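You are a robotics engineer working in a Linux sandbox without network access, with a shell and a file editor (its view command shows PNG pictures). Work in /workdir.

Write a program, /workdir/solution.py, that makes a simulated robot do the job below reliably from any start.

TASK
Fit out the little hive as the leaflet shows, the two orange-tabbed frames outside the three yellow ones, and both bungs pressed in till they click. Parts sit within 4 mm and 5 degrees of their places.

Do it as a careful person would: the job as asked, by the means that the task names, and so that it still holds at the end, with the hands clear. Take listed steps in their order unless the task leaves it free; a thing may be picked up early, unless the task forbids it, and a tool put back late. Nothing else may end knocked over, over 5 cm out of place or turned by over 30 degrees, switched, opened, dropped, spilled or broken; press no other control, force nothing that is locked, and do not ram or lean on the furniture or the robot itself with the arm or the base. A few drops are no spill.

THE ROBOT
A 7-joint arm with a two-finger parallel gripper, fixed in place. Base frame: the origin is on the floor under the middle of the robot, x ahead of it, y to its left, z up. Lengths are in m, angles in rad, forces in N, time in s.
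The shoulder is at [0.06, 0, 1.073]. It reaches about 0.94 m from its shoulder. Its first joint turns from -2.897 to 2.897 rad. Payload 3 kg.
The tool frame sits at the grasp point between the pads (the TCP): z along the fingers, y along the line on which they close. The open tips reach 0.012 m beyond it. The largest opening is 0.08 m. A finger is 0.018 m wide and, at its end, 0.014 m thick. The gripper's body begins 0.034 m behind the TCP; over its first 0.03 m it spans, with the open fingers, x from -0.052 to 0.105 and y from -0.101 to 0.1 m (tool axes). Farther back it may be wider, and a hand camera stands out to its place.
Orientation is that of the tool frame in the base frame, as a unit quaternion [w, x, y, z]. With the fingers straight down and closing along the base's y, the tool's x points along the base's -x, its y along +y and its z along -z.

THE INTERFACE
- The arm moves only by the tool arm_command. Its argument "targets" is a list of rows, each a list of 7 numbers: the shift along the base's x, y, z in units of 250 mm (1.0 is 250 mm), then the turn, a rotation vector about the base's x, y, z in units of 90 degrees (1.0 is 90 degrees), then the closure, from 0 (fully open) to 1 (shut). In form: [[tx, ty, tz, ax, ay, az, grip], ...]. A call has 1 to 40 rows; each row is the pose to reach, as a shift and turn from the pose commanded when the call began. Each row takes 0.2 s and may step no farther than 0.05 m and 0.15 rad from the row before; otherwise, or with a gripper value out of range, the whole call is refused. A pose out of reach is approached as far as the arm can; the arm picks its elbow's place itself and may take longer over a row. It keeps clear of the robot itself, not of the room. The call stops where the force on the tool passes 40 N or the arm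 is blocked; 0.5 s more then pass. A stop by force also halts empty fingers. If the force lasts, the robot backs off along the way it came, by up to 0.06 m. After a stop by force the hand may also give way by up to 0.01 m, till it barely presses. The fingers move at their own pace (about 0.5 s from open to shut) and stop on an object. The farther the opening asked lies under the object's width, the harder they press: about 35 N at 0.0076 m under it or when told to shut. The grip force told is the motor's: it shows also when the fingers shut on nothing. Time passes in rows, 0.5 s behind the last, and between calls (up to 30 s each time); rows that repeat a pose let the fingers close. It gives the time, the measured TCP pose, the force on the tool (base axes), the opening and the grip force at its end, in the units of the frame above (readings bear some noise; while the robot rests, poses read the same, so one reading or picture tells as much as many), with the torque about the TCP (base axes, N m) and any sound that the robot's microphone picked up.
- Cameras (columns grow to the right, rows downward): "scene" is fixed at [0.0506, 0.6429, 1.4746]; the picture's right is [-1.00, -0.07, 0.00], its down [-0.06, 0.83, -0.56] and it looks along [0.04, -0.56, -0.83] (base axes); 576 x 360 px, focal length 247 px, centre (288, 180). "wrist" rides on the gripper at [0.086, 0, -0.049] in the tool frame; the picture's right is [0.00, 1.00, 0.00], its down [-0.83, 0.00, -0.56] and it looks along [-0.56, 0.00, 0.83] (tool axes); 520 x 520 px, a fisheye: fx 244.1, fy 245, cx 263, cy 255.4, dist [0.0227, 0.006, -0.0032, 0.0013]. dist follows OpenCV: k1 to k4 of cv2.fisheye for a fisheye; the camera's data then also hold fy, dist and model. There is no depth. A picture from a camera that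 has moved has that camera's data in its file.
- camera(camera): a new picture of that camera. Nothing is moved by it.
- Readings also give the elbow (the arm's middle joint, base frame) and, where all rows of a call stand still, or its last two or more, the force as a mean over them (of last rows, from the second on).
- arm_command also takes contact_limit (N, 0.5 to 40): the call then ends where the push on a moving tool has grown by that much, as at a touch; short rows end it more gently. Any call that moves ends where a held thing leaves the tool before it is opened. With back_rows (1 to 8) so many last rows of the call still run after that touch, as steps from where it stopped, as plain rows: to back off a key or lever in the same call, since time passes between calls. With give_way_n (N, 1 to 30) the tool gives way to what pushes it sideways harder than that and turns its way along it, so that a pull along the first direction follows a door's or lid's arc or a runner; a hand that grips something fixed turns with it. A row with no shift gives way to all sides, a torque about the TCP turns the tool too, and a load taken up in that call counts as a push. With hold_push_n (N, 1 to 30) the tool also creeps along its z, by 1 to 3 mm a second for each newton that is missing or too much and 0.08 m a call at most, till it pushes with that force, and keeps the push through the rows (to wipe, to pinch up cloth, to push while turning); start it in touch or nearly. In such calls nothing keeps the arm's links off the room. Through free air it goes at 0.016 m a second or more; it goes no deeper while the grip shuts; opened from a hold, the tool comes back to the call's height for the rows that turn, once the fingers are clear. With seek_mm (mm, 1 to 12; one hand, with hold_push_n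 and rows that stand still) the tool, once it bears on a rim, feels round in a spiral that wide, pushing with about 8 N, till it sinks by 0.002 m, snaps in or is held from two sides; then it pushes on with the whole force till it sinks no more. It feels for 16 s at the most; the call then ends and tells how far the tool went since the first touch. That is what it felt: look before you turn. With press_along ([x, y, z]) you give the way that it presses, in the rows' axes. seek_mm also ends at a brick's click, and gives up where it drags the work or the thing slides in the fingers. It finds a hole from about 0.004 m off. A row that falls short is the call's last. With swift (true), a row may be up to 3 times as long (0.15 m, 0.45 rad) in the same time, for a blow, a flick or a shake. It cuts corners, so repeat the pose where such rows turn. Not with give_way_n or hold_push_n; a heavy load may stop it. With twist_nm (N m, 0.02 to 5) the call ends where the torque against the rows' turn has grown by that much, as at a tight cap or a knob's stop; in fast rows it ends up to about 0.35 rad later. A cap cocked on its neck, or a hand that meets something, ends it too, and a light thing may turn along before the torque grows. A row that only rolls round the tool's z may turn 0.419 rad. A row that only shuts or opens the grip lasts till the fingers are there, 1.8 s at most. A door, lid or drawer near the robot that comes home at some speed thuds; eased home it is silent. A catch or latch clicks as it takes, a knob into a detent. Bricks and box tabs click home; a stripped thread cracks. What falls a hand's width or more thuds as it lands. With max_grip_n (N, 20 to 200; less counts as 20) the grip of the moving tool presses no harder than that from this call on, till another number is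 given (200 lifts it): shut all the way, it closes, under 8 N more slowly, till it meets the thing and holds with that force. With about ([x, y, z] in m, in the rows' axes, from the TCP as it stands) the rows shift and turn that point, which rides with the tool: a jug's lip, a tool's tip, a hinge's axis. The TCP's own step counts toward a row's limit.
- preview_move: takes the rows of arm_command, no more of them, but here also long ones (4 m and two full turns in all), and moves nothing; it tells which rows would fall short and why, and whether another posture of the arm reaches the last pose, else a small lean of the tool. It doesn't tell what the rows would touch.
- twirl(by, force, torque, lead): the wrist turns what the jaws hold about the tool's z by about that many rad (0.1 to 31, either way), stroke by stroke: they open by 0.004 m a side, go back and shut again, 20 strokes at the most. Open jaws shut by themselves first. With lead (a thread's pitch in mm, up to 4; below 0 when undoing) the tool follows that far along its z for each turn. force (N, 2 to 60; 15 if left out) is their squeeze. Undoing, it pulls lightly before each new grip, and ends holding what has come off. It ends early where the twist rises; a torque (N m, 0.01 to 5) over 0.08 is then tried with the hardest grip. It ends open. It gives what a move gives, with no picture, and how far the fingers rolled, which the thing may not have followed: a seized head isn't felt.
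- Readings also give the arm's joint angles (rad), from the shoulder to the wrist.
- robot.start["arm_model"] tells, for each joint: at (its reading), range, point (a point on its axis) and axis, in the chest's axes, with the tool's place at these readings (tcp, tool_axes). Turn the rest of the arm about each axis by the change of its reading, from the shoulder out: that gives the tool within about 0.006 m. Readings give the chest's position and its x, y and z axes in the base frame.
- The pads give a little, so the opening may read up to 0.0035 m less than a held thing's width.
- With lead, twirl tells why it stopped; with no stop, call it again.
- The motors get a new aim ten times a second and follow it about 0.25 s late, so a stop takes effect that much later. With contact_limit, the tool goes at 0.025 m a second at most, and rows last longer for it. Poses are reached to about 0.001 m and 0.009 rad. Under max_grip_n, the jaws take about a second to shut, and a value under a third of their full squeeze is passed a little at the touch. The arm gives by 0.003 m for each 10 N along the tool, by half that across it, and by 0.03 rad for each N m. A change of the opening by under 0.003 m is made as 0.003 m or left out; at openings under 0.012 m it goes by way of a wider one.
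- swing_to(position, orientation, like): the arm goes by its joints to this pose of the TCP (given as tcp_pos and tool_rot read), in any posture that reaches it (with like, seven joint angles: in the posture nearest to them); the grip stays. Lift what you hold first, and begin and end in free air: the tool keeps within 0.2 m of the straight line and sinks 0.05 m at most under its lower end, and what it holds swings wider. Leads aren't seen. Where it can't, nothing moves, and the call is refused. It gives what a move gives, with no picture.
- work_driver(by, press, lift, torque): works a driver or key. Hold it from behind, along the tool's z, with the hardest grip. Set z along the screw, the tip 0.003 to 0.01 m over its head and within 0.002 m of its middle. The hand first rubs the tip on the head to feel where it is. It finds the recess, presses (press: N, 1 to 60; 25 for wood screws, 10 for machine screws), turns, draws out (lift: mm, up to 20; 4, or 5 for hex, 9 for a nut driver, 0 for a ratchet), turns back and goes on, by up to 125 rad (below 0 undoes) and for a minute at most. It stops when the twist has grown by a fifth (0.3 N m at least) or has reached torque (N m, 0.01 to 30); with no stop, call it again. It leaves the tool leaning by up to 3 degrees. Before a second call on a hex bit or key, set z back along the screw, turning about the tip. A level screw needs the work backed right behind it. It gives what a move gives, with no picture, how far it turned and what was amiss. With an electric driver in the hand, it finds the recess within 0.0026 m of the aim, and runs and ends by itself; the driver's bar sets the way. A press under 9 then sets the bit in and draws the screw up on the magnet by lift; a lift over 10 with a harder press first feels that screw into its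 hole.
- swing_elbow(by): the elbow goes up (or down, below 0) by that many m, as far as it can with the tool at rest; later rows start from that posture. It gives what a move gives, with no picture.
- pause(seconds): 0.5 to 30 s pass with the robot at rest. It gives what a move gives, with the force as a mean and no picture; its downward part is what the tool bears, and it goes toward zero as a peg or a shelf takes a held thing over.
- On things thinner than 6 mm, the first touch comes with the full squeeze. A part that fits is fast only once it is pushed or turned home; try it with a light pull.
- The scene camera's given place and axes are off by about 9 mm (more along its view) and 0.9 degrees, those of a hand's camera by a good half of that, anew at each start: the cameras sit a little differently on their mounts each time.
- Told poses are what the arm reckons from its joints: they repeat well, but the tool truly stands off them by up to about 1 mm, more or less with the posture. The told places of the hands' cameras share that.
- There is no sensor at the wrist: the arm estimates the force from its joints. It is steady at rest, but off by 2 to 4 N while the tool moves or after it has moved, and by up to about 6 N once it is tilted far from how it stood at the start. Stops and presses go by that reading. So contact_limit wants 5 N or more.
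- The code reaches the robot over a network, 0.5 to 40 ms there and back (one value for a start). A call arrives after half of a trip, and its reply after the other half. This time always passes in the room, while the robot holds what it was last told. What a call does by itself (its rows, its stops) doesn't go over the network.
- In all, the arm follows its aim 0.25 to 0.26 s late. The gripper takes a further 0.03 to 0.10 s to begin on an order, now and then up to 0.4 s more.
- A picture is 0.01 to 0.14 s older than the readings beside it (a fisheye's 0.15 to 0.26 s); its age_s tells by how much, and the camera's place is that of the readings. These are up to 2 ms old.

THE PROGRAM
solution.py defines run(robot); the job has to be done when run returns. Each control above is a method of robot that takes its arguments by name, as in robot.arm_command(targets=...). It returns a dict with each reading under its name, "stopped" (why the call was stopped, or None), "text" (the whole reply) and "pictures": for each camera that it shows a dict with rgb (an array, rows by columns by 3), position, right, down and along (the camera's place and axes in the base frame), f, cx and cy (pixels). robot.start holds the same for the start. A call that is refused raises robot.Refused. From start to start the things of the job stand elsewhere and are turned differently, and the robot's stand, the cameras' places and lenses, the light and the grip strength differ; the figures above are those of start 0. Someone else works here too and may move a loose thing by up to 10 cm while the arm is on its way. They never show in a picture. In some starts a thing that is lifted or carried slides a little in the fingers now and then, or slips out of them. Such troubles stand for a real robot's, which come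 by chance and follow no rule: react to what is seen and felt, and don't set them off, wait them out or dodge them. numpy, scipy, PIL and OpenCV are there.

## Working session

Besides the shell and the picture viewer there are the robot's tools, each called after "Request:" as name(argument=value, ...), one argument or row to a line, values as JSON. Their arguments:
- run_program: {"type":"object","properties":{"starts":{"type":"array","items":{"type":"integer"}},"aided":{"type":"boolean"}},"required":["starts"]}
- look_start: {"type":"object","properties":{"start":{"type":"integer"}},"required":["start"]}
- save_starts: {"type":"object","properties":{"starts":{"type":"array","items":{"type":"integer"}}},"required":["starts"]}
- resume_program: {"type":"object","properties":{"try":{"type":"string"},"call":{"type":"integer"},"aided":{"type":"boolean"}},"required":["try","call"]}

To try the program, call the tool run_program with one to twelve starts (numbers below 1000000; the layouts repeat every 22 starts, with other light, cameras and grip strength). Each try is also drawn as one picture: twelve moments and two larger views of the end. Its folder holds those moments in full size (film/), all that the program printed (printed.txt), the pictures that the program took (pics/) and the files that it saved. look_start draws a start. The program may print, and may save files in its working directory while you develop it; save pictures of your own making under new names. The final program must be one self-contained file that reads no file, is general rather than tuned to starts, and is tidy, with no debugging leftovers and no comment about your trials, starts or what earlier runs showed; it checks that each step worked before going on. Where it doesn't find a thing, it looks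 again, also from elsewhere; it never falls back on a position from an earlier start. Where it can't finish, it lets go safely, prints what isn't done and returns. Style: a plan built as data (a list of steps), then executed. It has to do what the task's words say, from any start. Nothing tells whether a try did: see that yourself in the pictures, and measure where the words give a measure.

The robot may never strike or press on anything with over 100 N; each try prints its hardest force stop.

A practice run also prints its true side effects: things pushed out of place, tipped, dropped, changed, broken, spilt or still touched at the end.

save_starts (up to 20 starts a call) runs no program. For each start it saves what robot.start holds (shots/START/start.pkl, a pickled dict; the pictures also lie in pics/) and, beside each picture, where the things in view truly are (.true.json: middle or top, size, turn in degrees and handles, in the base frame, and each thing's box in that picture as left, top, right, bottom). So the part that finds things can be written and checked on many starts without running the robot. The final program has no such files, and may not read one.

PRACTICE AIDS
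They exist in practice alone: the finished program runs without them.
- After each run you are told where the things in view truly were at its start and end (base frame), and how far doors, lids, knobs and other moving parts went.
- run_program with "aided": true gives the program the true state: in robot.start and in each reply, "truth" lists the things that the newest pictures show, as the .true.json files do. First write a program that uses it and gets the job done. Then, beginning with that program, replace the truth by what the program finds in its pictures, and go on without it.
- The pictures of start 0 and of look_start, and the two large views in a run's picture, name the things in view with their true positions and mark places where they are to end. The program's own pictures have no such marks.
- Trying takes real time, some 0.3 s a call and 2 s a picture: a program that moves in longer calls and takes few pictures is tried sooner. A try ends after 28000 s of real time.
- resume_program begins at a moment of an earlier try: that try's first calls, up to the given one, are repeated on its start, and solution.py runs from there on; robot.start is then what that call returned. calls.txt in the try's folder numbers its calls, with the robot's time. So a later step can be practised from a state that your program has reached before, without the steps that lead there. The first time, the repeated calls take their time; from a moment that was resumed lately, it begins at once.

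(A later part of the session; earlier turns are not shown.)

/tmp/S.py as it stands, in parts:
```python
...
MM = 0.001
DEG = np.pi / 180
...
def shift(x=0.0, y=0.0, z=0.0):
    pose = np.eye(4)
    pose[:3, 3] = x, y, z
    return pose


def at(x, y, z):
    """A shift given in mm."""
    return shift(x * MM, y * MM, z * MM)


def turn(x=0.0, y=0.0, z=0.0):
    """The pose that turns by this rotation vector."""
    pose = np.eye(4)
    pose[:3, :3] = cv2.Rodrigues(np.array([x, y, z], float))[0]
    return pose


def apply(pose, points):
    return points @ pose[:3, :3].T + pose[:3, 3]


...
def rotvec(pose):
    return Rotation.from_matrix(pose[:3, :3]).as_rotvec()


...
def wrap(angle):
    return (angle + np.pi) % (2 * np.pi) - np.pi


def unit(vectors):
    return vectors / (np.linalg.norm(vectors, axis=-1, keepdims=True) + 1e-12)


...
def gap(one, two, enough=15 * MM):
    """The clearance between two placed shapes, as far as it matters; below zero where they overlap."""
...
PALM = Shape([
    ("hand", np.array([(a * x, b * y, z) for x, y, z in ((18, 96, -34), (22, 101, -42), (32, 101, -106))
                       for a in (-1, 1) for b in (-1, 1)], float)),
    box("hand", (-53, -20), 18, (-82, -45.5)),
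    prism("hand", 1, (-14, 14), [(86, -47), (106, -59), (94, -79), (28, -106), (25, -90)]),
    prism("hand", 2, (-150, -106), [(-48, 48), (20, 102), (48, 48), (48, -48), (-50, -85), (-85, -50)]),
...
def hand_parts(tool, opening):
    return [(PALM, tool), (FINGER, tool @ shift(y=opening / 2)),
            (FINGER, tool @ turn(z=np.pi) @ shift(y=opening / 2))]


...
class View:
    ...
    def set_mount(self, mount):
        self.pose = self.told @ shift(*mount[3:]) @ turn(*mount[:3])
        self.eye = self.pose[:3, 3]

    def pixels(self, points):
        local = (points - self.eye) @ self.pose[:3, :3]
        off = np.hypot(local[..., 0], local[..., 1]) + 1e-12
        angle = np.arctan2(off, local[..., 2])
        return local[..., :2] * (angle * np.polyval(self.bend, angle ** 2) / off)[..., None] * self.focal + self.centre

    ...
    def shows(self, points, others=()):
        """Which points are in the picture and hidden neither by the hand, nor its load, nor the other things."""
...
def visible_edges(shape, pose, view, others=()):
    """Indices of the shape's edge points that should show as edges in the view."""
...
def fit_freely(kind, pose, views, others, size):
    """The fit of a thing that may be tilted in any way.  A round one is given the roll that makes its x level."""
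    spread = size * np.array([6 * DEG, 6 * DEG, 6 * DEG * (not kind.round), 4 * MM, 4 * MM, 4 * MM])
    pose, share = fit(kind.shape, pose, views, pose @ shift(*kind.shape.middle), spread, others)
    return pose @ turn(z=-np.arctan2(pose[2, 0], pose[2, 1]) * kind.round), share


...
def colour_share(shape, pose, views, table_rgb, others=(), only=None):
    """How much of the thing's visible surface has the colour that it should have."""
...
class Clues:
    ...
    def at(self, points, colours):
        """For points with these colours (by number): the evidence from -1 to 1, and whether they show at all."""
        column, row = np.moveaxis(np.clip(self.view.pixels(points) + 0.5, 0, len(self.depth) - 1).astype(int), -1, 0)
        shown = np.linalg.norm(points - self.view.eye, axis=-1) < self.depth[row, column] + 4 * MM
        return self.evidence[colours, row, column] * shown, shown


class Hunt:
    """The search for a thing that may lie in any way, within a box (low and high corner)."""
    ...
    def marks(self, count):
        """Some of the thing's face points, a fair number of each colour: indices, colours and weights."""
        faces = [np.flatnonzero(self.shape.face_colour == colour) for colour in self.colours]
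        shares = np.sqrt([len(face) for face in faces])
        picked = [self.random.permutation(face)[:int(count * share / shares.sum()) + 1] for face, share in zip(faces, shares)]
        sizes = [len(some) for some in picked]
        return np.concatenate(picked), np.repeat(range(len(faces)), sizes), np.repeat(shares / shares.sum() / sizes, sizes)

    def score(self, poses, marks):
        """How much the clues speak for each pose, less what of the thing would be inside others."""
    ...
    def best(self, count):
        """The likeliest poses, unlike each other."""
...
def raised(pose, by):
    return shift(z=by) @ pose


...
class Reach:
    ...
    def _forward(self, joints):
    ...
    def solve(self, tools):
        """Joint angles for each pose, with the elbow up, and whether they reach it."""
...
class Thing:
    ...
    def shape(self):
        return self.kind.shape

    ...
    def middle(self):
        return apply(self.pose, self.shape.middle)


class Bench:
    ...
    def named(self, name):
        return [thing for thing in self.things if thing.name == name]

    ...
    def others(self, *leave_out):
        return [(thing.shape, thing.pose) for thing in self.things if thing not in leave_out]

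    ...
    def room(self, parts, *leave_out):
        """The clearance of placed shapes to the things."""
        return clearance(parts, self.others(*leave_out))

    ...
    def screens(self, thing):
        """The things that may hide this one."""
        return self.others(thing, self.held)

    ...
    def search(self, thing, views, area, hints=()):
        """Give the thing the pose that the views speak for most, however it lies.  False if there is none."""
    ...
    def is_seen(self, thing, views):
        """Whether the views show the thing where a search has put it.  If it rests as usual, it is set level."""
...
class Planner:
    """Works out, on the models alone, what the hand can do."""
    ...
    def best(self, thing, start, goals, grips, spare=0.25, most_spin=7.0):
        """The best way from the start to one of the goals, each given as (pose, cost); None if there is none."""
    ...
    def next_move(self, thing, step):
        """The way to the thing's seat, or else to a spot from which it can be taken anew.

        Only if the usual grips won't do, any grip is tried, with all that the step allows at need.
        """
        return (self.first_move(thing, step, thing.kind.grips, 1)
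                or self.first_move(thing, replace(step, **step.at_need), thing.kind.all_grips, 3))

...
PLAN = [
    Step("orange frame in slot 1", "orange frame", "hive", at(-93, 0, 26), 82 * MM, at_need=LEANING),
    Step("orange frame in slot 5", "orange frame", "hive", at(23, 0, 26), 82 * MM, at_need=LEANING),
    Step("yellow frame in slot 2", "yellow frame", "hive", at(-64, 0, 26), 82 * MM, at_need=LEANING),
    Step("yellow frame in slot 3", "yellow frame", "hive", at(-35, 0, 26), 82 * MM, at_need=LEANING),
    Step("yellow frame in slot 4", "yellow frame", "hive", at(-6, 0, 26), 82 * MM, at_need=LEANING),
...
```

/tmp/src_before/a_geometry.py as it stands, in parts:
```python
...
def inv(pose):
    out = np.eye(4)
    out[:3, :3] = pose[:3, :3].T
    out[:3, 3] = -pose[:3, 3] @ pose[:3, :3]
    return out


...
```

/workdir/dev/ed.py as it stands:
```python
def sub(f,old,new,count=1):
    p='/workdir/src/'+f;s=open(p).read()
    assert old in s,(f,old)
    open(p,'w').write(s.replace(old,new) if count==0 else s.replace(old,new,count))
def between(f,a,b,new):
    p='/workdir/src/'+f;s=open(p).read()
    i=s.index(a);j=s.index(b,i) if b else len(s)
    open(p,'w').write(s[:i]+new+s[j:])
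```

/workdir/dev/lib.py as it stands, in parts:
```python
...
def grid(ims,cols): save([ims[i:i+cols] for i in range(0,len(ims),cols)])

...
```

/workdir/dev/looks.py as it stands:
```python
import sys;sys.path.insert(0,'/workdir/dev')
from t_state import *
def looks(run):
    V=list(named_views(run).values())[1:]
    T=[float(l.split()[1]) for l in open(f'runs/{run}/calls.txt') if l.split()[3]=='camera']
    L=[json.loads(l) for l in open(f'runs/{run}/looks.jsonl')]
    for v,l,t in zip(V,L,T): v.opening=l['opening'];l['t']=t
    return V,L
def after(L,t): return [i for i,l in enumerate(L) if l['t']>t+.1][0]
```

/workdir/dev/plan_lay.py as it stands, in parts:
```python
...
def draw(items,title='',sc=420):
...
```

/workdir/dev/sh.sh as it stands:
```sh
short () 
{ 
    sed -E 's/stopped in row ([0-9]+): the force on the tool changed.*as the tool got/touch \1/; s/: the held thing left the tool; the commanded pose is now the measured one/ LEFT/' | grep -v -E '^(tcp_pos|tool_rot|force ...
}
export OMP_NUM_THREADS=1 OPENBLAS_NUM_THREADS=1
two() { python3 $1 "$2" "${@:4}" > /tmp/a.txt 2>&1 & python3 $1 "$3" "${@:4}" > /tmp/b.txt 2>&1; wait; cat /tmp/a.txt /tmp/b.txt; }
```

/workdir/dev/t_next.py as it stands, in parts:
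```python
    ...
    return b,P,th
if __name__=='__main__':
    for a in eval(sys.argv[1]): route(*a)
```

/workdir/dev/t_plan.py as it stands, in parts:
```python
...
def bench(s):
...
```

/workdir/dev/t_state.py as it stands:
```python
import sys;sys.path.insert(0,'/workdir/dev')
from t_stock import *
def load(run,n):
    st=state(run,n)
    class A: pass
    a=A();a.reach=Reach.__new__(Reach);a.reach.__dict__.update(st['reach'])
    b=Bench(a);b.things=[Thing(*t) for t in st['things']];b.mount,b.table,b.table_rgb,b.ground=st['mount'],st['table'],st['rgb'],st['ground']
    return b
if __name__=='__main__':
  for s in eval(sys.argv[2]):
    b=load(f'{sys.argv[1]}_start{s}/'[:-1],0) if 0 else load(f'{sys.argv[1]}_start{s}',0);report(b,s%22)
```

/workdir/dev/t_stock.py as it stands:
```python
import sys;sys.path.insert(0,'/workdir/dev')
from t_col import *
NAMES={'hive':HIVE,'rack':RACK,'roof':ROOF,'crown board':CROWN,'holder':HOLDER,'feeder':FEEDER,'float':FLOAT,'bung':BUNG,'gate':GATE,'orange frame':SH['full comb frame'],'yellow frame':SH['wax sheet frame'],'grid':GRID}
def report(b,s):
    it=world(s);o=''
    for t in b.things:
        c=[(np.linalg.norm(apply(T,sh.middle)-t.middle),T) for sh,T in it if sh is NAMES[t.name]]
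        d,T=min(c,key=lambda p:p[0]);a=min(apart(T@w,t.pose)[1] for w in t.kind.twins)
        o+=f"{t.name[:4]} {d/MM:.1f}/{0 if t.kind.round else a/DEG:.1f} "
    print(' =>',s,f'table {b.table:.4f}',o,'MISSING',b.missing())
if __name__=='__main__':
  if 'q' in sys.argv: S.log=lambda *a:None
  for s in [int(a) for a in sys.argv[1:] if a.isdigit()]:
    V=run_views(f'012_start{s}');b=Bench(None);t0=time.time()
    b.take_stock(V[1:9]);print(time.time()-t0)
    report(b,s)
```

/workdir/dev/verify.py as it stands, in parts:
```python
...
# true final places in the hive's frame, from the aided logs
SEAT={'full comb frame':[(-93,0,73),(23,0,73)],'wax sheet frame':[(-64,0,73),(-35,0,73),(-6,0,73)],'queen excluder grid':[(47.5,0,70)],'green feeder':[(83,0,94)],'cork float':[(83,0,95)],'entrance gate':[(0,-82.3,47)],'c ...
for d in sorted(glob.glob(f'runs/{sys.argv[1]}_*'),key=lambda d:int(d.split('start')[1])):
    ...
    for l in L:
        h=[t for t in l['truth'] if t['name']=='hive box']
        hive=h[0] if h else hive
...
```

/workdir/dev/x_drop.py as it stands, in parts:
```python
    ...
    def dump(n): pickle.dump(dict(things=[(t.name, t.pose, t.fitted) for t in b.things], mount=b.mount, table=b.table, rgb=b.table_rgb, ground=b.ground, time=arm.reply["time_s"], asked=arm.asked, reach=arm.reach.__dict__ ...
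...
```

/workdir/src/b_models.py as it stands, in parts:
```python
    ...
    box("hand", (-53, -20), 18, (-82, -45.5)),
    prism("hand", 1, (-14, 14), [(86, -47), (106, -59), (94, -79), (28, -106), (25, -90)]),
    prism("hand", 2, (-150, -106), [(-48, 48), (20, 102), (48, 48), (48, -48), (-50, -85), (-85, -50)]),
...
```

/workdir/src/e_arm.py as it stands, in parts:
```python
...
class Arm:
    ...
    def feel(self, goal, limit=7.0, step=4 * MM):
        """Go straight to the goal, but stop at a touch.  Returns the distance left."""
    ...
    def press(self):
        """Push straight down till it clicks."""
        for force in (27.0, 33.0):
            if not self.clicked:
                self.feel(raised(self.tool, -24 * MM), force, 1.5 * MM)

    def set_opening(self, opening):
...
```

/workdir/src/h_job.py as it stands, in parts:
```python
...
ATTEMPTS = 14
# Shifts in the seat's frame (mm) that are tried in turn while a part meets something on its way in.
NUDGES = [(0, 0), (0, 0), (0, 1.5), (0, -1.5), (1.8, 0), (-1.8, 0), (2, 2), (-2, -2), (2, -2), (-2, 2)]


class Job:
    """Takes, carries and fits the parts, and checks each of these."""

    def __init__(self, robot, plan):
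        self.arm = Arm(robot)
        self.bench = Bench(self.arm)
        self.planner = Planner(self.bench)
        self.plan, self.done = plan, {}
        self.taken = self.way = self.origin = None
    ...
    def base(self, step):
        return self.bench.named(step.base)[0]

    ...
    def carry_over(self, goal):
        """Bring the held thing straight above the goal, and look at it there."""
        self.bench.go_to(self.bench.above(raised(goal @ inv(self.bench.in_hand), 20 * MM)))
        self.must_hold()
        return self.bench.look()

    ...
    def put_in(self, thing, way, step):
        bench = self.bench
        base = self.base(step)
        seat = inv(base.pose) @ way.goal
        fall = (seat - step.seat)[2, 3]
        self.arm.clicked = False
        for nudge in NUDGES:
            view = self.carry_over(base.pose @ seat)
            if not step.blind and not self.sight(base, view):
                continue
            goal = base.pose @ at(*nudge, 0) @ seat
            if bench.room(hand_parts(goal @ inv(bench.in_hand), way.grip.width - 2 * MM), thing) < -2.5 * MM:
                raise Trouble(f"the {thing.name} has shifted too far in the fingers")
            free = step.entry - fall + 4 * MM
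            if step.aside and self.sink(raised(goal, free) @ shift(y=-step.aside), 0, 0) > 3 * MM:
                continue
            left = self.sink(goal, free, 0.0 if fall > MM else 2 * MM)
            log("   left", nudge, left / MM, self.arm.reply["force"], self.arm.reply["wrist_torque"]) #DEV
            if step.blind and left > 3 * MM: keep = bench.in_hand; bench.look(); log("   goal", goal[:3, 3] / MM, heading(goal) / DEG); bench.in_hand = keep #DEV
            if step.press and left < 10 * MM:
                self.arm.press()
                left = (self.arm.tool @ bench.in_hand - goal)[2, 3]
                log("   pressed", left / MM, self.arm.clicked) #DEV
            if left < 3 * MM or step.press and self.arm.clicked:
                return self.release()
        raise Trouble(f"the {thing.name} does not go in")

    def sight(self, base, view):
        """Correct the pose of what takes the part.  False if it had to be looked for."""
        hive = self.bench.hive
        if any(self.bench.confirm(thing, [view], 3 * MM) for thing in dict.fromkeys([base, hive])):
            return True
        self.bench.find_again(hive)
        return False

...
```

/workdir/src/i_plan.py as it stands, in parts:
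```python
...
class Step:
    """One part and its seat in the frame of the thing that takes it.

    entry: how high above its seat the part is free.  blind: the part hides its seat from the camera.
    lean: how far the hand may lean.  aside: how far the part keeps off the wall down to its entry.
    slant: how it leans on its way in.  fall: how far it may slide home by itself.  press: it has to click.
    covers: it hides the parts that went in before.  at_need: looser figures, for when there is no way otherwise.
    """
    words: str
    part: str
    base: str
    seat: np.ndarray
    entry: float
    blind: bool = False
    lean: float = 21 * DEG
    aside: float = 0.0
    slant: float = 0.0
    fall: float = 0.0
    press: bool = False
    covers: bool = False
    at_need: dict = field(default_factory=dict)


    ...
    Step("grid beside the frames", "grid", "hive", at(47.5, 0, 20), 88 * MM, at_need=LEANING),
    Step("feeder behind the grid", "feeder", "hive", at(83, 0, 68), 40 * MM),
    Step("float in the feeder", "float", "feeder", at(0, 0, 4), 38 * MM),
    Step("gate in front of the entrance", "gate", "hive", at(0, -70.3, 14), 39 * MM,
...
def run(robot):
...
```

View /workdir/runs/024_start44/film.png

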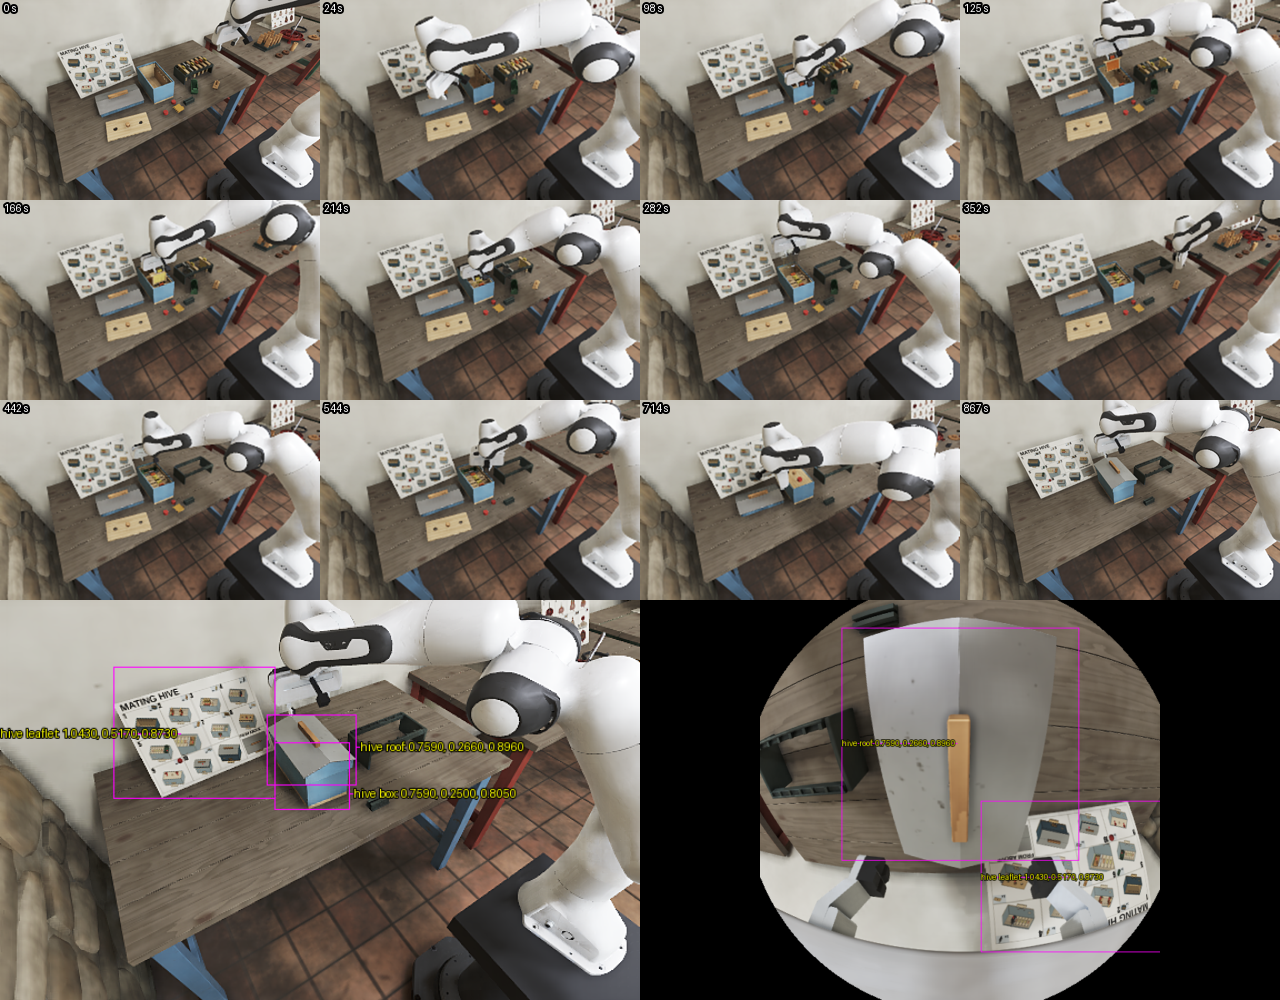

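```bash
cd /workdir; source dev/sh.sh; cat > /tmp/l3.py <<'E'
import sys;sys.path.insert(0,'/workdir/dev')
from t_state import *
from plan_lay import draw
b=load('024_start44',12);P=Planner(b);th=b.named('roof')[0]
w=P.next_move(th,PLAN[12]);T=th.pose@w.grip.pose
print(T.round(3),w.grip.pose.round(3))
for h in (0,.05):
    Th=raised(T,h);q,ok=b.arm.reach.solve([Th]);print(q.round(2),ok,b.arm.reach._forward(q)[2].round(3)[0,3:])
    for o in b.things:
        for sh,p in hand_parts(Th,w.opening):
            g=gap((sh,p),(o.shape,o.pose),.06)
            if g<.06: print(h,o.name,sh is PALM,round(g/MM,1))
grid([draw(b.others()+hand_parts(T,w.opening),'',sc=800)],1)
E
python3 /tmp/l3.py; awk '$2>683 && $2<735' runs/024_start44/calls.txt | head -40 | tr '\n' ';'
```

```text
[[-0.086 -0.995  0.05   0.774]
 [-0.862  0.099  0.498  0.464]
 [-0.5   -0.    -0.866  0.815]
 [ 0.     0.     0.     1.   ]] [[ 0.866  0.    -0.5    0.048]
 [ 0.    -1.     0.     0.   ]
 [-0.5   -0.    -0.866  0.075]
 [ 0.     0.     0.     1.   ]]
[[ 0.48  1.32  0.08  0.7   0.47  0.87 -1.24]] [ True] [[0.347 0.156 1.071]
 [0.679 0.345 0.98 ]
 [0.679 0.345 0.98 ]
 [0.769 0.415 0.901]]
0 hive True 6.3
0 crown board True 25.4
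0 roof True 14.2
0 roof False 8.3
0 roof False 8.3
0 orange frame True 47.7
0 orange frame True 18.0
0 yellow frame True 18.7
0 yellow frame True 19.9
0 yellow frame True 37.1
0 grid True 28.9
0 feeder True 40.1
0 float True 54.2
0 bung True 57.0
[[ 0.48  1.2   0.07  0.8   0.47  0.9  -1.23]] [ True] [[0.345 0.154 1.111]
 [0.679 0.344 1.029]
 [0.679 0.344 1.029]
 [0.769 0.415 0.951]]
0.05 hive True 6.3
0.05 crown board True 12.4
0.05 roof False 26.8
0.05 roof False 26.8
0.05 orange frame True 17.6
0.05 yellow frame True 18.3
0.05 yellow frame True 19.5
0.05 yellow frame True 37.1
0.05 grid True 28.9
0.05 feeder True 47.6
0.05 float True 54.2
0.05 bung True 58.8
338 685.0 s arm_command;339 687.9 s swing_to;340 689.6 s arm_command;341 689.6 s camera;342 690.6 s arm_command;343 694.4 s arm_command;344 695.9 s arm_command;345 697.4 s arm_command;346 699.7 s swing_to;347 701.3 s arm_command;348 701.3 s camera;349 704.1 s swing_to;350 705.7 s arm_command;351 705.7 s camera;352 708.6 s swing_to;353 710.1 s arm_command;354 710.1 s camera;355 712.6 s swing_to;356 714.2 s arm_command;357 714.2 s camera;358 726.6 s swing_to;359 728.3 s arm_command;360 728.3 s camera;361 730.7 s arm_command;362 730.7 s camera;
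```

View /workdir/dev/m.png

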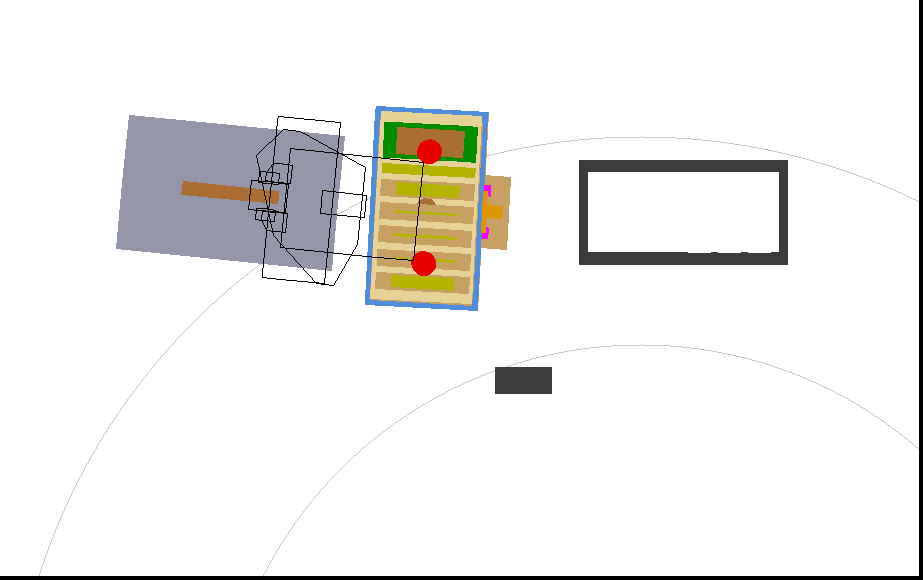

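```bash
cd /workdir; source dev/sh.sh; python3 - <<'E'
import sys;sys.path.insert(0,'dev')
from ed import *
sub('b_models.py','[(86, -47), (106, -59), (94, -79), (28, -106), (25, -90)]','[(86, -47), (106, -59), (122, -80), (104, -92), (28, -106), (25, -90)]')
sub('e_arm.py','''                self.feel(raised(self.tool, -24 * MM), force, 1.5 * MM)
''','''                short = self.feel(raised(self.tool, -24 * MM), force, 1.5 * MM)
                if not self.reply["stopped"]:
                    self.run([raised(self.tool, short)])
''')
sub('h_job.py','''# Shifts in the seat's frame (mm) that are tried in turn while a part meets something on its way in.
NUDGES = [(0, 0), (0, 0), (0, 1.5), (0, -1.5), (1.8, 0), (-1.8, 0), (2, 2), (-2, -2), (2, -2), (-2, 2)]
''','''INSERTIONS = 12
# What is tried in turn while a part meets something on its way in: shifts (mm) and a turn (degrees) at the seat.
NUDGES = [(0, 0, 0), (0, 0, 0), (0, 1.4, 0), (0, -1.4, 0), (-1.6, 0, 0), (1.6, 0, 0), (0, 0, 0.6), (0, 0, -0.6),
          (2, 2, 0), (-2, -2, 0), (2, -2, 0), (-2, 2, 0)]
''')
between('h_job.py','''        for nudge in NUDGES:''','''            if bench.room(hand_parts(goal''','''        nudges, nudge = iter(NUDGES), None
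        for _ in range(INSERTIONS):
            before = bench.in_hand
            view = self.carry_over(base.pose @ seat)
            away = None if nudge is None else away_from_touch(thing.shape, seat, inv(before) @ bench.in_hand)
            nudge = np.array(next(nudges), float) if away is None else nudge + 0.9 * away
            if not step.blind and not self.sight(base, view):
                continue
            goal = base.pose @ at(*nudge[:2], 0) @ seat @ turn(z=nudge[2] * DEG)
''')
sub('h_job.py','''class Job:''','''def away_from_touch(shape, seat, tipping):
    """A part that meets a rim is tipped up on that side.  The level direction away from there, if the tipping shows."""
    axis = seat[:3, :3] @ rotvec(tipping)
    away = np.array([axis[1], -axis[0], 0])
    return unit(away) if np.ptp(apply(seat, shape.corners) @ away) > 3.6 * MM else None


class Job:''')
sub('h_job.py','if left < 3 * MM or step.press and self.arm.clicked:','if left < step.home or step.press and self.arm.clicked:')
sub('i_plan.py','''    covers: it hides''','''    home: how close to its seat it has to be felt.
    covers: it hides''')
sub('i_plan.py','''    press: bool = False
''','''    home: float = 3 * MM
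    press: bool = False
''')
sub('i_plan.py','at(0, 0, 4), 38 * MM),','at(0, 0, 4), 38 * MM, home=10 * MM),')
sub('i_plan.py','at(83, 0, 68)','at(82.4, 0, 68)')
E
two dev/t_route.py "list(range(0,11))" "list(range(11,22))" | tee /tmp/route_5.txt; grep -h -B4 -A1 'met at' runs/022_start0/log.txt runs/021_start34/log.txt | short 150 | head -40
```

```text
 0 fe15>15 fl15>15 GA[15>14 256] ga56>2 fall17 bu10>10 bu10>10 RO[22>22 120] ro0>0  9s
 1 GA[45>16 127] ga56>2 fall17 HIVE@9 76mm 50deg (73s) bu10>10 bu10>10 ro20>20  81s
 2 fl15>15 GA[30>1 35] ga56>2 fall17 RO[21>21 70] ro10>10  8s
 3 GA[0>9 76] ga56>2 fall17 ro20>20  7s
 4 GA[15>14 22] ga56>3 fall17 bu10>10 RO[13>13 58] ro0>0  8s
 5 fl15>15 GA[1>1 43] ga56>2 fall17 RO[24>24 101] ro10>10  10s
 6 GA[15>14 239] ga56>2 fall17 ro10>10  7s
 7 ga27>7 fall0 ro30>30  4s
 8 or15>15 FL[30>30 287] fl0>0 GA[15>14 99] ga56>2 fall17 ro40>40  11s
 9 GA[15>14 61] ga56>2 fall17 bu10>10 RO[36>36 114] ro0>0  11s
10 fl15>15 GA[15>14 167] ga56>2 fall17 RO[21>21 61] ro0>0  8s
11 or15>15 gr15>15 HIVE@6 53mm 15deg (15s) fe15>15 fl15>15 HIVE@8 20mm 0deg (3s) GA[15>14 53] ga56>2 fall20 cr15>15 bu10>10 bu10>10 RO[24>24 120] ro0>0  27s
12 fe15>15 HIVE@8 39mm 0deg (4s) ga56>2 fall17 RO[31>31 104] ro0>0  9s
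13 GA[0>29 175] ga56>2 fall17 cr15>15  11s
14 or15>15 ye15>15 GA[15>14 63] ga56>2 fall17 RO[31>31 131] ro0>0  8s
15 GA[15>14 53] ga56>3 fall17 bu10>10 bu10>10 ro20>20  7s
16 GA[15>14 411] ga56>2 fall17 RO[21>21 74] ro0>0  8s
17 GA[1>1 170] ga56>2 fall17 RO[30>30 117] ro0>0  9s
18 GA[15>14 46] ga56>2 fall17 RO[31>31 84] ro10>10  8s
19 GA[30>31 22] ga56>2 fall17 ro30>30  10s
20 GA[15>14 115] ga56>2 fall17 cr15>15 bu10>10 bu10>10 RO[21>21 80] ro20>20  8s
21 GA[30>26 317] ga56>3 fall17 ro20>20  7s
== roof on top 797.4
  way roof False True 30.0 30.0 16.0 32.0 [660.0, 520.0, 739.55] 0.0 True
   confirm roof 0.63 0.87 [-0.8, 0.1, 0.0, 0.0, 0.0, -0.2]
   stop: touch 17 [] [0.3, -0.9, 1.3] [0.14, -0.19, -0.2]
   met at [-24.5, -0.1, -42.6, 0.5, 1.1, 0.0] [0.3, -0.9, 1.3] [0.14, -0.19, -0.2]
  TROUBLE the hand met something on its way to the roof
--
  state 118
  way roof False True 30.0 30.0 16.0 32.0 [660.0, 520.0, 739.55] 0.0 True
   confirm roof 0.65 0.88 [-0.7, 0.3, -0.0, 0.0, 0.0, -0.1]
   stop: touch 17 [] [-0.2, -0.5, 2.2] [0.09, -0.13, -0.45]
   met at [-25.3, -0.2, -43.8, 0.3, 0.4, 0.0] [-0.2, -0.5, 2.2] [0.09, -0.13, -0.45]
  TROUBLE the hand met something on its way to the roof
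--
== roof on top 739.9
  way roof False True 12.78 12.78 17.81 33.81 [680.0, 520.0, 739.95] 0.0 True
   confirm roof 0.81 0.85 [0.1, 0.5, 0.0, 0.0, 0.0, -0.0]
   stop: touch 11 [] [-1.4, 4.3, 1.6] [-0.32, -0.04, 0.04]
   met at [-1.4, -0.9, -7.1, -0.0, 0.2, -0.1] [-1.4, 4.3, 1.6] [-0.32, -0.04, 0.04]
  TROUBLE the hand met something on its way to the roof
--
  state 116
  way roof False True 12.78 12.78 17.81 33.81 [680.0, 520.0, 739.95] 0.0 True
   confirm roof 0.81 0.85 [0.2, -0.1, 0.0, 0.0, -0.0, -0.0]
   stop: touch 13 [] [-3.1, 5.9, 1.1] [-0.83, -0.3, -0.28]
   met at [-1.5, 0.1, -6.0, 0.0, 0.5, 0.0] [-3.1, 5.9, 1.1] [-0.83, -0.3, -0.28]
  TROUBLE the hand met something on its way to the roof
```

```bash
cd /workdir; source dev/sh.sh; cat dev/t_hunt2.py | head -50; for s in 4 7 13 10 2; do echo "#### $s"; grep -E 'TRUTH|TROUBLE|GAVE|FORCED|^==' runs/022_start$s/log.txt | short 170 | awk '{k=$0; if (k==p) next; p=k; print}' | grep -B1 -A3 -E 'FORCED' | head -40; done
```

```text
import sys;sys.path.insert(0,'/workdir/dev')
from t_hunt import *
for s in eval(sys.argv[1]):
    for k,b,name,spot,views,t in cases(s):
        if len(sys.argv)>2 and name not in sys.argv[2] or not t: continue
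        t0=time.time();kind=KINDS[name];others=b.others()
        bounds=np.array([[*(spot[:2]-.22),b.table-.008],[*(spot[:2]+.22),b.table+.2]])
        H=Hunt(kind,views,others,b.table,b.table_rgb,bounds)
        C=[('H',p) for _,p in H.best(14)]
        C+=[('L',p) for p in likely_poses(kind,kind.rests+kind.fallen,views,b.table,b.table_rgb,bounds[:,:2],[(HIVE_BLOCK,b.hive.pose)],6)]
        if name in HANGING: C+=[('S',b.hive.pose@at(x,0,26-6*(name=='grid'))) for x in (-93,-64,-35,-6,23,47.5,83)]
        out=[];M=H.marks(600)
        for w,p in C:
            p2,e=fit(kind.shape,p,views,p@shift(*kind.shape.middle),[6*DEG,6*DEG,6*DEG*(not kind.round),4*MM,4*MM,4*MM],others,4)
            n=sum(len(visible_edges(kind.shape,p2,v,others)) for v in views)/len(kind.shape.edge)/len(views)
            d=np.linalg.norm(apply(p2,kind.shape.middle)-t['centre'])/MM;a=abs(np.arccos(p2[2,2])/DEG-t['tilt'])
            out.append(dict(w=w,s=H.score(p2[None],M)[0],e=e,n=n,c=colour_share(kind.shape,p2,views,b.table_rgb,others),room=b.room([(kind.shape,p2)])/MM,low=b.over_table([(kind.shape,p2)])/MM,d=d,a=a,ok=d<5 and a<7,p=p2))
        pickle.dump(out,open(f'/tmp/c_{s}_{k}_{name[:4]}.pkl','wb'))
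        out.sort(key=lambda o:-o['e']**2*o['s'])
        f=lambda o:f"{o['w']} s{o['s']:.2f} e{o['e']:.2f} n{o['n']:.2f} c{o['c']:.2f} r{o['room']:.0f} d{o['d']:.0f} a{o['a']:.0f}"
        ok=[o for o in out if o['ok']];no=[o for o in out if not o['ok']]
        print(s,k,name[:6],t['tilt'],'OK ' if out[0]['ok'] else 'BAD',f(ok[0]) if ok else '--','|',f(no[0]),flush=True)
#### 4
== orange frame in slot 1 38.8
  FORCED DROP 30 53 0.0
  TROUBLE forced drop
   TRUTH look 10 [([0.869, 0.044, 0.749], 88)] hive frame [-185.59, 50.12, 9.04]
== orange frame in slot 5 209.7
--
== grid beside the frames 392.7
  FORCED DROP 20 37 0.0
  TROUBLE forced drop
   TRUTH look 35 [([0.647, 0.107, 0.837], 65)] hive frame [-207.6, -232.83, 47.35]
   TRUTH look 54 [([0.647, 0.107, 0.837], 65)] hive frame [-207.6, -232.83, 47.35]
#### 7
== orange frame in slot 5 105.2
  FORCED DROP 20 38 0.0
  TROUBLE forced drop
   TRUTH look 13 [([0.822, 0.036, 0.749], 88)] hive frame [178.43, 53.71, 9.04]
   TRUTH look 19 [([0.822, 0.036, 0.749], 88)] hive frame [178.64, 53.95, 9.04]
--
== yellow frame in slot 2 227.9
  FORCED DROP 12 19 0.0
  TROUBLE forced drop
   TRUTH look 26 [([0.744, 0.197, 0.879], 43)] hive frame [8.21, -4.51, 139.26]
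  TROUBLE the yellow frame does not go in
--
   TRUTH look 77 [([0.743, 0.224, 0.811], 88)] hive frame [179.0, 53.26, 10.21]
  FORCED DROP 27 38 0.0
  TROUBLE forced drop
   TRUTH look 86 [([0.745, 0.225, 0.807], 79), ([0.745, 0.187, 0.806], 7)] hive frame [16.74, -11.51, 227.91]
GAVE UP the yellow frame is not to be seen
#### 13
== orange frame in slot 1 36.7
  FORCED DROP 9 23 0.0
  TROUBLE forced drop
   TRUTH look 10 [([0.618, 0.039, 0.795], 140)] hive frame [-37.04, -185.67, 228.04]
GAVE UP the orange frame is not to be seen
--
== grid beside the frames 821.9
  FORCED DROP 23 26 0.0
  TROUBLE forced drop
   TRUTH look 75 [([0.729, 0.153, 0.81], 0)] hive frame [48.84, -1.29, 70.0]
== feeder behind the grid 878.2
--
== crown board on the hive 1067.8
  FORCED DROP 12 59 0.0
  TROUBLE forced drop
   TRUTH look 103 [([0.574, 0.607, 0.754], 0)] hive frame [-49.86, 470.1, 14.5]
== first bung pressed in 1246.0
#### 10
== yellow frame in slot 4 273.5
  FORCED DROP 24 33 0.0
  TROUBLE forced drop
   TRUTH look 29 [([0.724, 0.23, 0.872], 79)] hive frame [-20.37, 15.09, 131.58]
== grid beside the frames 501.0
--
== crown board on the hive 719.6
  FORCED DROP 14 33 0.0
  TROUBLE forced drop
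   TRUTH look 67 [([0.55, 0.442, 0.77], 15)] hive frame [-84.53, -252.96, 30.09]
== first bung pressed in 884.6
--
== roof on top 963.1
  FORCED DROP 20 24 0.0
  TROUBLE forced drop
   TRUTH look 93 [([0.697, 0.233, 0.907], 6)] hive frame [-7.68, -8.93, 166.73]
   TRUTH look 101 [([0.687, 0.231, 0.805], 0)] hive frame [0.0, -16.0, 65.5]
#### 2
== orange frame in slot 5 108.1
  FORCED DROP 13 29 0.0
  TROUBLE forced drop
   TRUTH look 13 [([0.649, -0.038, 0.749], 88)] hive frame [-203.54, -102.43, 9.04]
   TRUTH look 19 [([0.649, -0.038, 0.749], 88)] hive frame [-203.31, -102.54, 9.04]
--
== crown board on the hive 607.7
  FORCED DROP 20 27 0.0
  TROUBLE forced drop
   TRUTH look 65 [([0.689, 0.294, 0.763], 166)] hive frame [-10.11, 163.9, 42.93]
  TROUBLE the fingers missed the crown board
```

```bash
cd /workdir; source dev/sh.sh; cat > dev/t_again.py <<'E'
"""replay of a search from logged looks: case=(run, first look, name, n views)"""
import sys;sys.path.insert(0,'/workdir/dev')
from looks import *
TN={'hive':'hive box','orange frame':'full comb frame','yellow frame':'wax sheet frame','grid':'queen excluder grid','feeder':'green feeder','float':'cork float','gate':'entrance gate','crown board':'crown board','bung':'red bung','roof':'hive roof'}
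_c={}
def case(run,first,name,n=4):
    if run not in _c: _c.clear();_c[run]=looks(run)
    V,L=_c[run];b=load(run,0)
    b.things=[Thing(a,np.array(p),f) for a,p,f in L[first]['things']]
    for t in b.things: t.pose[:3,:3]=Rotation.from_matrix(t.pose[:3,:3]).as_matrix()
    views=V[first:first+n]
    for v in views: v.set_mount(b.mount)
    tt=[t for l in L[first:first+n] for t in l['truth'] if t['name']==TN[name]]
    cand=b.named(name)
    th=max(cand,key=lambda c:min([np.linalg.norm(c.middle-t['centre']) for t in tt],default=0)) if len(cand)>1 else cand[0]
    tt=[t for t in tt if all(np.linalg.norm(c.middle-t['centre'])>.008 for c in cand if c is not th)]
    return b,th,views,(tt[-1] if tt else None)
def replay(run,first,name,n=4):
    b,th,views,t=case(run,first,name,n);t0=time.time()
    was=th.middle
    ok=b.search(th,views,th.middle[:2]+np.array([[-.22],[.22]]))
    seen=ok and b.is_seen(th,views)
    d=np.linalg.norm(th.middle-t['centre'])/MM if t else -1
    print(run,first,name,'truth',t and (t['centre'],t['tilt']),'found',(th.middle/MM).round(),round(np.arccos(th.pose[2,2].clip(-1,1))/DEG),'seen',seen,f'd{d:.0f} {time.time()-t0:.0f}s',flush=True)
    return b,th,views,t
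if __name__=='__main__':
    for a in eval(sys.argv[1]): replay(*a)
E
cat > /tmp/v.py <<'E'
import sys;sys.path.insert(0,'/workdir/dev')
from t_again import *
ims=[]
for a in eval(sys.argv[1]):
    b,th,views,t=case(*a)
    print(a,t)
    for v in views:
        c=v.pixels(np.array(t['centre'])).astype(int);c=np.clip(c,110,410)
        ims.append(cv2.resize(v.rgb[c[1]-110:c[1]+110,c[0]-110:c[0]+110],(330,330),interpolation=cv2.INTER_CUBIC))
grid(ims,4)
E
python3 /tmp/v.py "[('022_start4',35,'grid'),('022_start7',86,'yellow frame'),('022_start13',10,'orange frame'),('022_start2',65,'crown board')]"
```

```text
('022_start4', 35, 'grid') {'name': 'queen excluder grid', 'centre': [0.647, 0.107, 0.837], 'size': [0.012, 0.116, 0.1], 'yaw': 25.0, 'tilt': 65, 'foot_top_z': [0.768, 0.906]}
('022_start7', 86, 'yellow frame') {'name': 'wax sheet frame', 'centre': [0.745, 0.187, 0.806], 'size': [0.02, 0.116, 0.094], 'yaw': 138.0, 'tilt': 7, 'foot_top_z': [0.752, 0.86]}
('022_start13', 10, 'orange frame') {'name': 'full comb frame', 'centre': [0.618, 0.039, 0.795], 'size': [0.02, 0.116, 0.094], 'yaw': 116.0, 'tilt': 140, 'foot_top_z': [0.729, 0.861]}
('022_start2', 65, 'crown board') {'name': 'crown board', 'centre': [0.689, 0.294, 0.763], 'size': [0.234, 0.126, 0.029], 'yaw': -164.0, 'tilt': 166, 'foot_top_z': [0.72, 0.806]}
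```

View /workdir/dev/m.png

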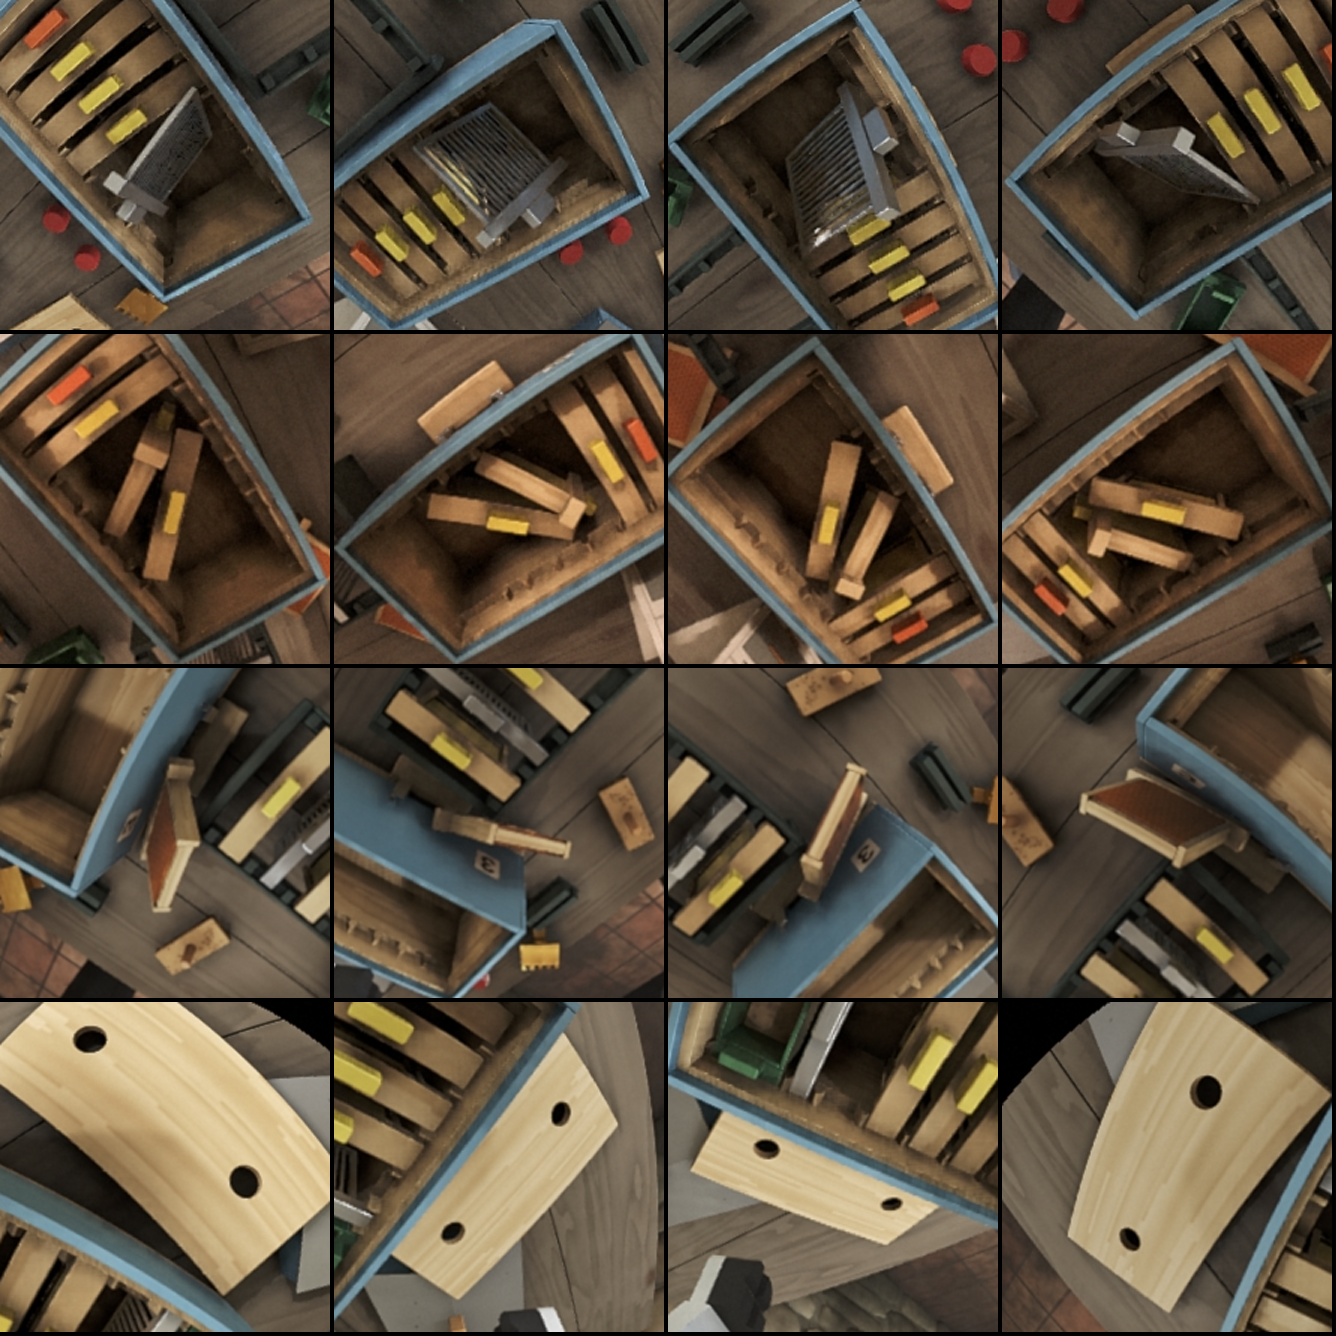

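```bash
cd /workdir; source dev/sh.sh; cat > /tmp/r.py <<'E'
import sys;sys.path.insert(0,'/workdir/dev')
from t_again import *
import builtins
for a in eval(sys.argv[1]):
    b,th,views,t=replay(*a)
    # best pose near the truth
    kind=th.kind;others=b.screens(th)
    bounds=np.c_[np.array(t['centre'][:2])+np.array([[-.22],[.22]]),(b.table-.008,b.table+.22)]
    H=Hunt(kind,views,b.others(th),b.table,b.table_rgb,bounds);M=H.marks(600)
    def rate(p):
        p,e=fit_freely(kind,p,views,others,1);p,e=fit_freely(kind,p,views,others,.6)
        n=sum(len(visible_edges(kind.shape,p,v,others)) for v in views)
        return (e-.3)*n*np.sqrt(max(H.score(p[None],M)[0],.001)),e,n,H.score(p[None],M)[0],colour_share(kind.shape,p,views,b.table_rgb,others),b.room([(kind.shape,p)],th)/MM,np.linalg.norm(apply(p,kind.shape.middle)-t['centre'])/MM,np.arccos(p[2,2])/DEG,p
    print('  found',np.round(rate(th.pose)[:-1],2))
    P=np.array([shift(*t['centre'])@turn(z=a*DEG)@turn(y=t['tilt']*DEG)@turn(z=c*DEG)@shift(*-kind.shape.middle) for a in range(0,360,10) for c in range(0,360,10)])
    P=P[np.abs(wrap(2*(np.arctan2(P[:,1,0],P[:,0,0])-t['yaw']*DEG)))<25*DEG]
    s=H.score(P,M);R=sorted((rate(p) for p in P[np.argsort(-s)[:12]]),key=lambda r:-r[0])
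    print('  true ',np.round(R[0][:-1],2))
    pickle.dump(R[0][-1],open(f'/tmp/true_{a[0]}_{a[1]}.pkl','wb'))
    print('  hunt ',[(round(float(H.score(p[None],M)[0]),2),round(np.linalg.norm(apply(p,kind.shape.middle)-t['centre'])/MM)) for p in H.best(14)])
E
two /tmp/r.py "[('022_start4',35,'grid'),('022_start7',86,'yellow frame')]" "[('022_start13',10,'orange frame'),('022_start2',65,'crown board')]"
```

```text
022_start4 35 grid truth ([0.647, 0.107, 0.837], 65) found [903. 352. 793.] 37 seen False d357 5s
  found [6.9720e+01 4.2000e-01 8.0000e+02 5.1000e-01 2.5000e-01 1.5000e+01
 3.5771e+02 3.6950e+01]
  true  [ 3.3227e+02  7.6000e-01  1.0410e+03  4.7000e-01  3.0000e-01 -1.3800e+00
  1.5000e+00  6.4850e+01]
  hunt  [(0.65, 51), (0.62, 316), (0.63, 345), (0.63, 69), (0.62, 40), (0.54, 65), (0.59, 334), (0.54, 73), (0.62, 305), (0.58, 316), (0.54, 57), (0.57, 290), (0.57, 311), (0.62, 306)]
022_start7 86 yellow frame truth ([0.745, 0.187, 0.806], 7) found [746. 186. 806.] 7 seen True d2 6s
  found [ 1.0954e+02  5.9000e-01  1.0100e+03  1.4000e-01  7.5000e-01 -1.4000e-01
  1.4700e+00  7.1500e+00]
  true  [ 1.0965e+02  5.9000e-01  1.0100e+03  1.4000e-01  7.6000e-01 -1.3000e-01
  1.5000e+00  7.1600e+00]
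  hunt  [(0.16, 352), (0.17, 379), (0.15, 370), (0.15, 345), (0.12, 346), (0.15, 341), (0.15, 350), (0.15, 332), (0.16, 335), (0.14, 354), (0.15, 358), (0.15, 350), (0.15, 332), (0.15, 358)]
022_start13 10 orange frame truth ([0.618, 0.039, 0.795], 140) found [ 426. -162.  859.] 109 seen False d286 6s
  found [3.2870e+01 3.5000e-01 1.1090e+03 2.9000e-01 3.9000e-01 1.5000e+01
 2.8569e+02 1.0873e+02]
  true  [ 2.4831e+02  6.4000e-01  1.5350e+03  2.2000e-01  7.6000e-01 -2.7000e-01
  1.4900e+00  1.4047e+02]
  hunt  [(0.3, 302), (0.3, 298), (0.26, 295), (0.28, 281), (0.3, 292), (0.3, 313), (0.31, 283), (0.29, 287), (0.29, 333), (0.3, 319), (0.3, 282), (0.3, 331), (0.26, 285), (0.28, 291)]
022_start2 65 crown board truth ([0.689, 0.294, 0.763], 166) found [685. 293. 783.] 14 seen True d21 5s
  found [4.9739e+02 7.5000e-01 1.2250e+03 8.1000e-01 8.7000e-01 5.3000e-01
 2.0580e+01 1.4340e+01]
  true  [4.1181e+02 9.1000e-01 6.9900e+02 9.3000e-01 9.2000e-01 4.6000e-01
 6.5000e-01 1.6567e+02]
  hunt  [(0.98, 12), (0.96, 20), (0.83, 27), (0.9, 9), (0.9, 34), (0.82, 17), (0.84, 21), (0.8, 17), (0.83, 20), (0.87, 30), (0.79, 4), (0.75, 33), (0.86, 23), (0.73, 50)]
```

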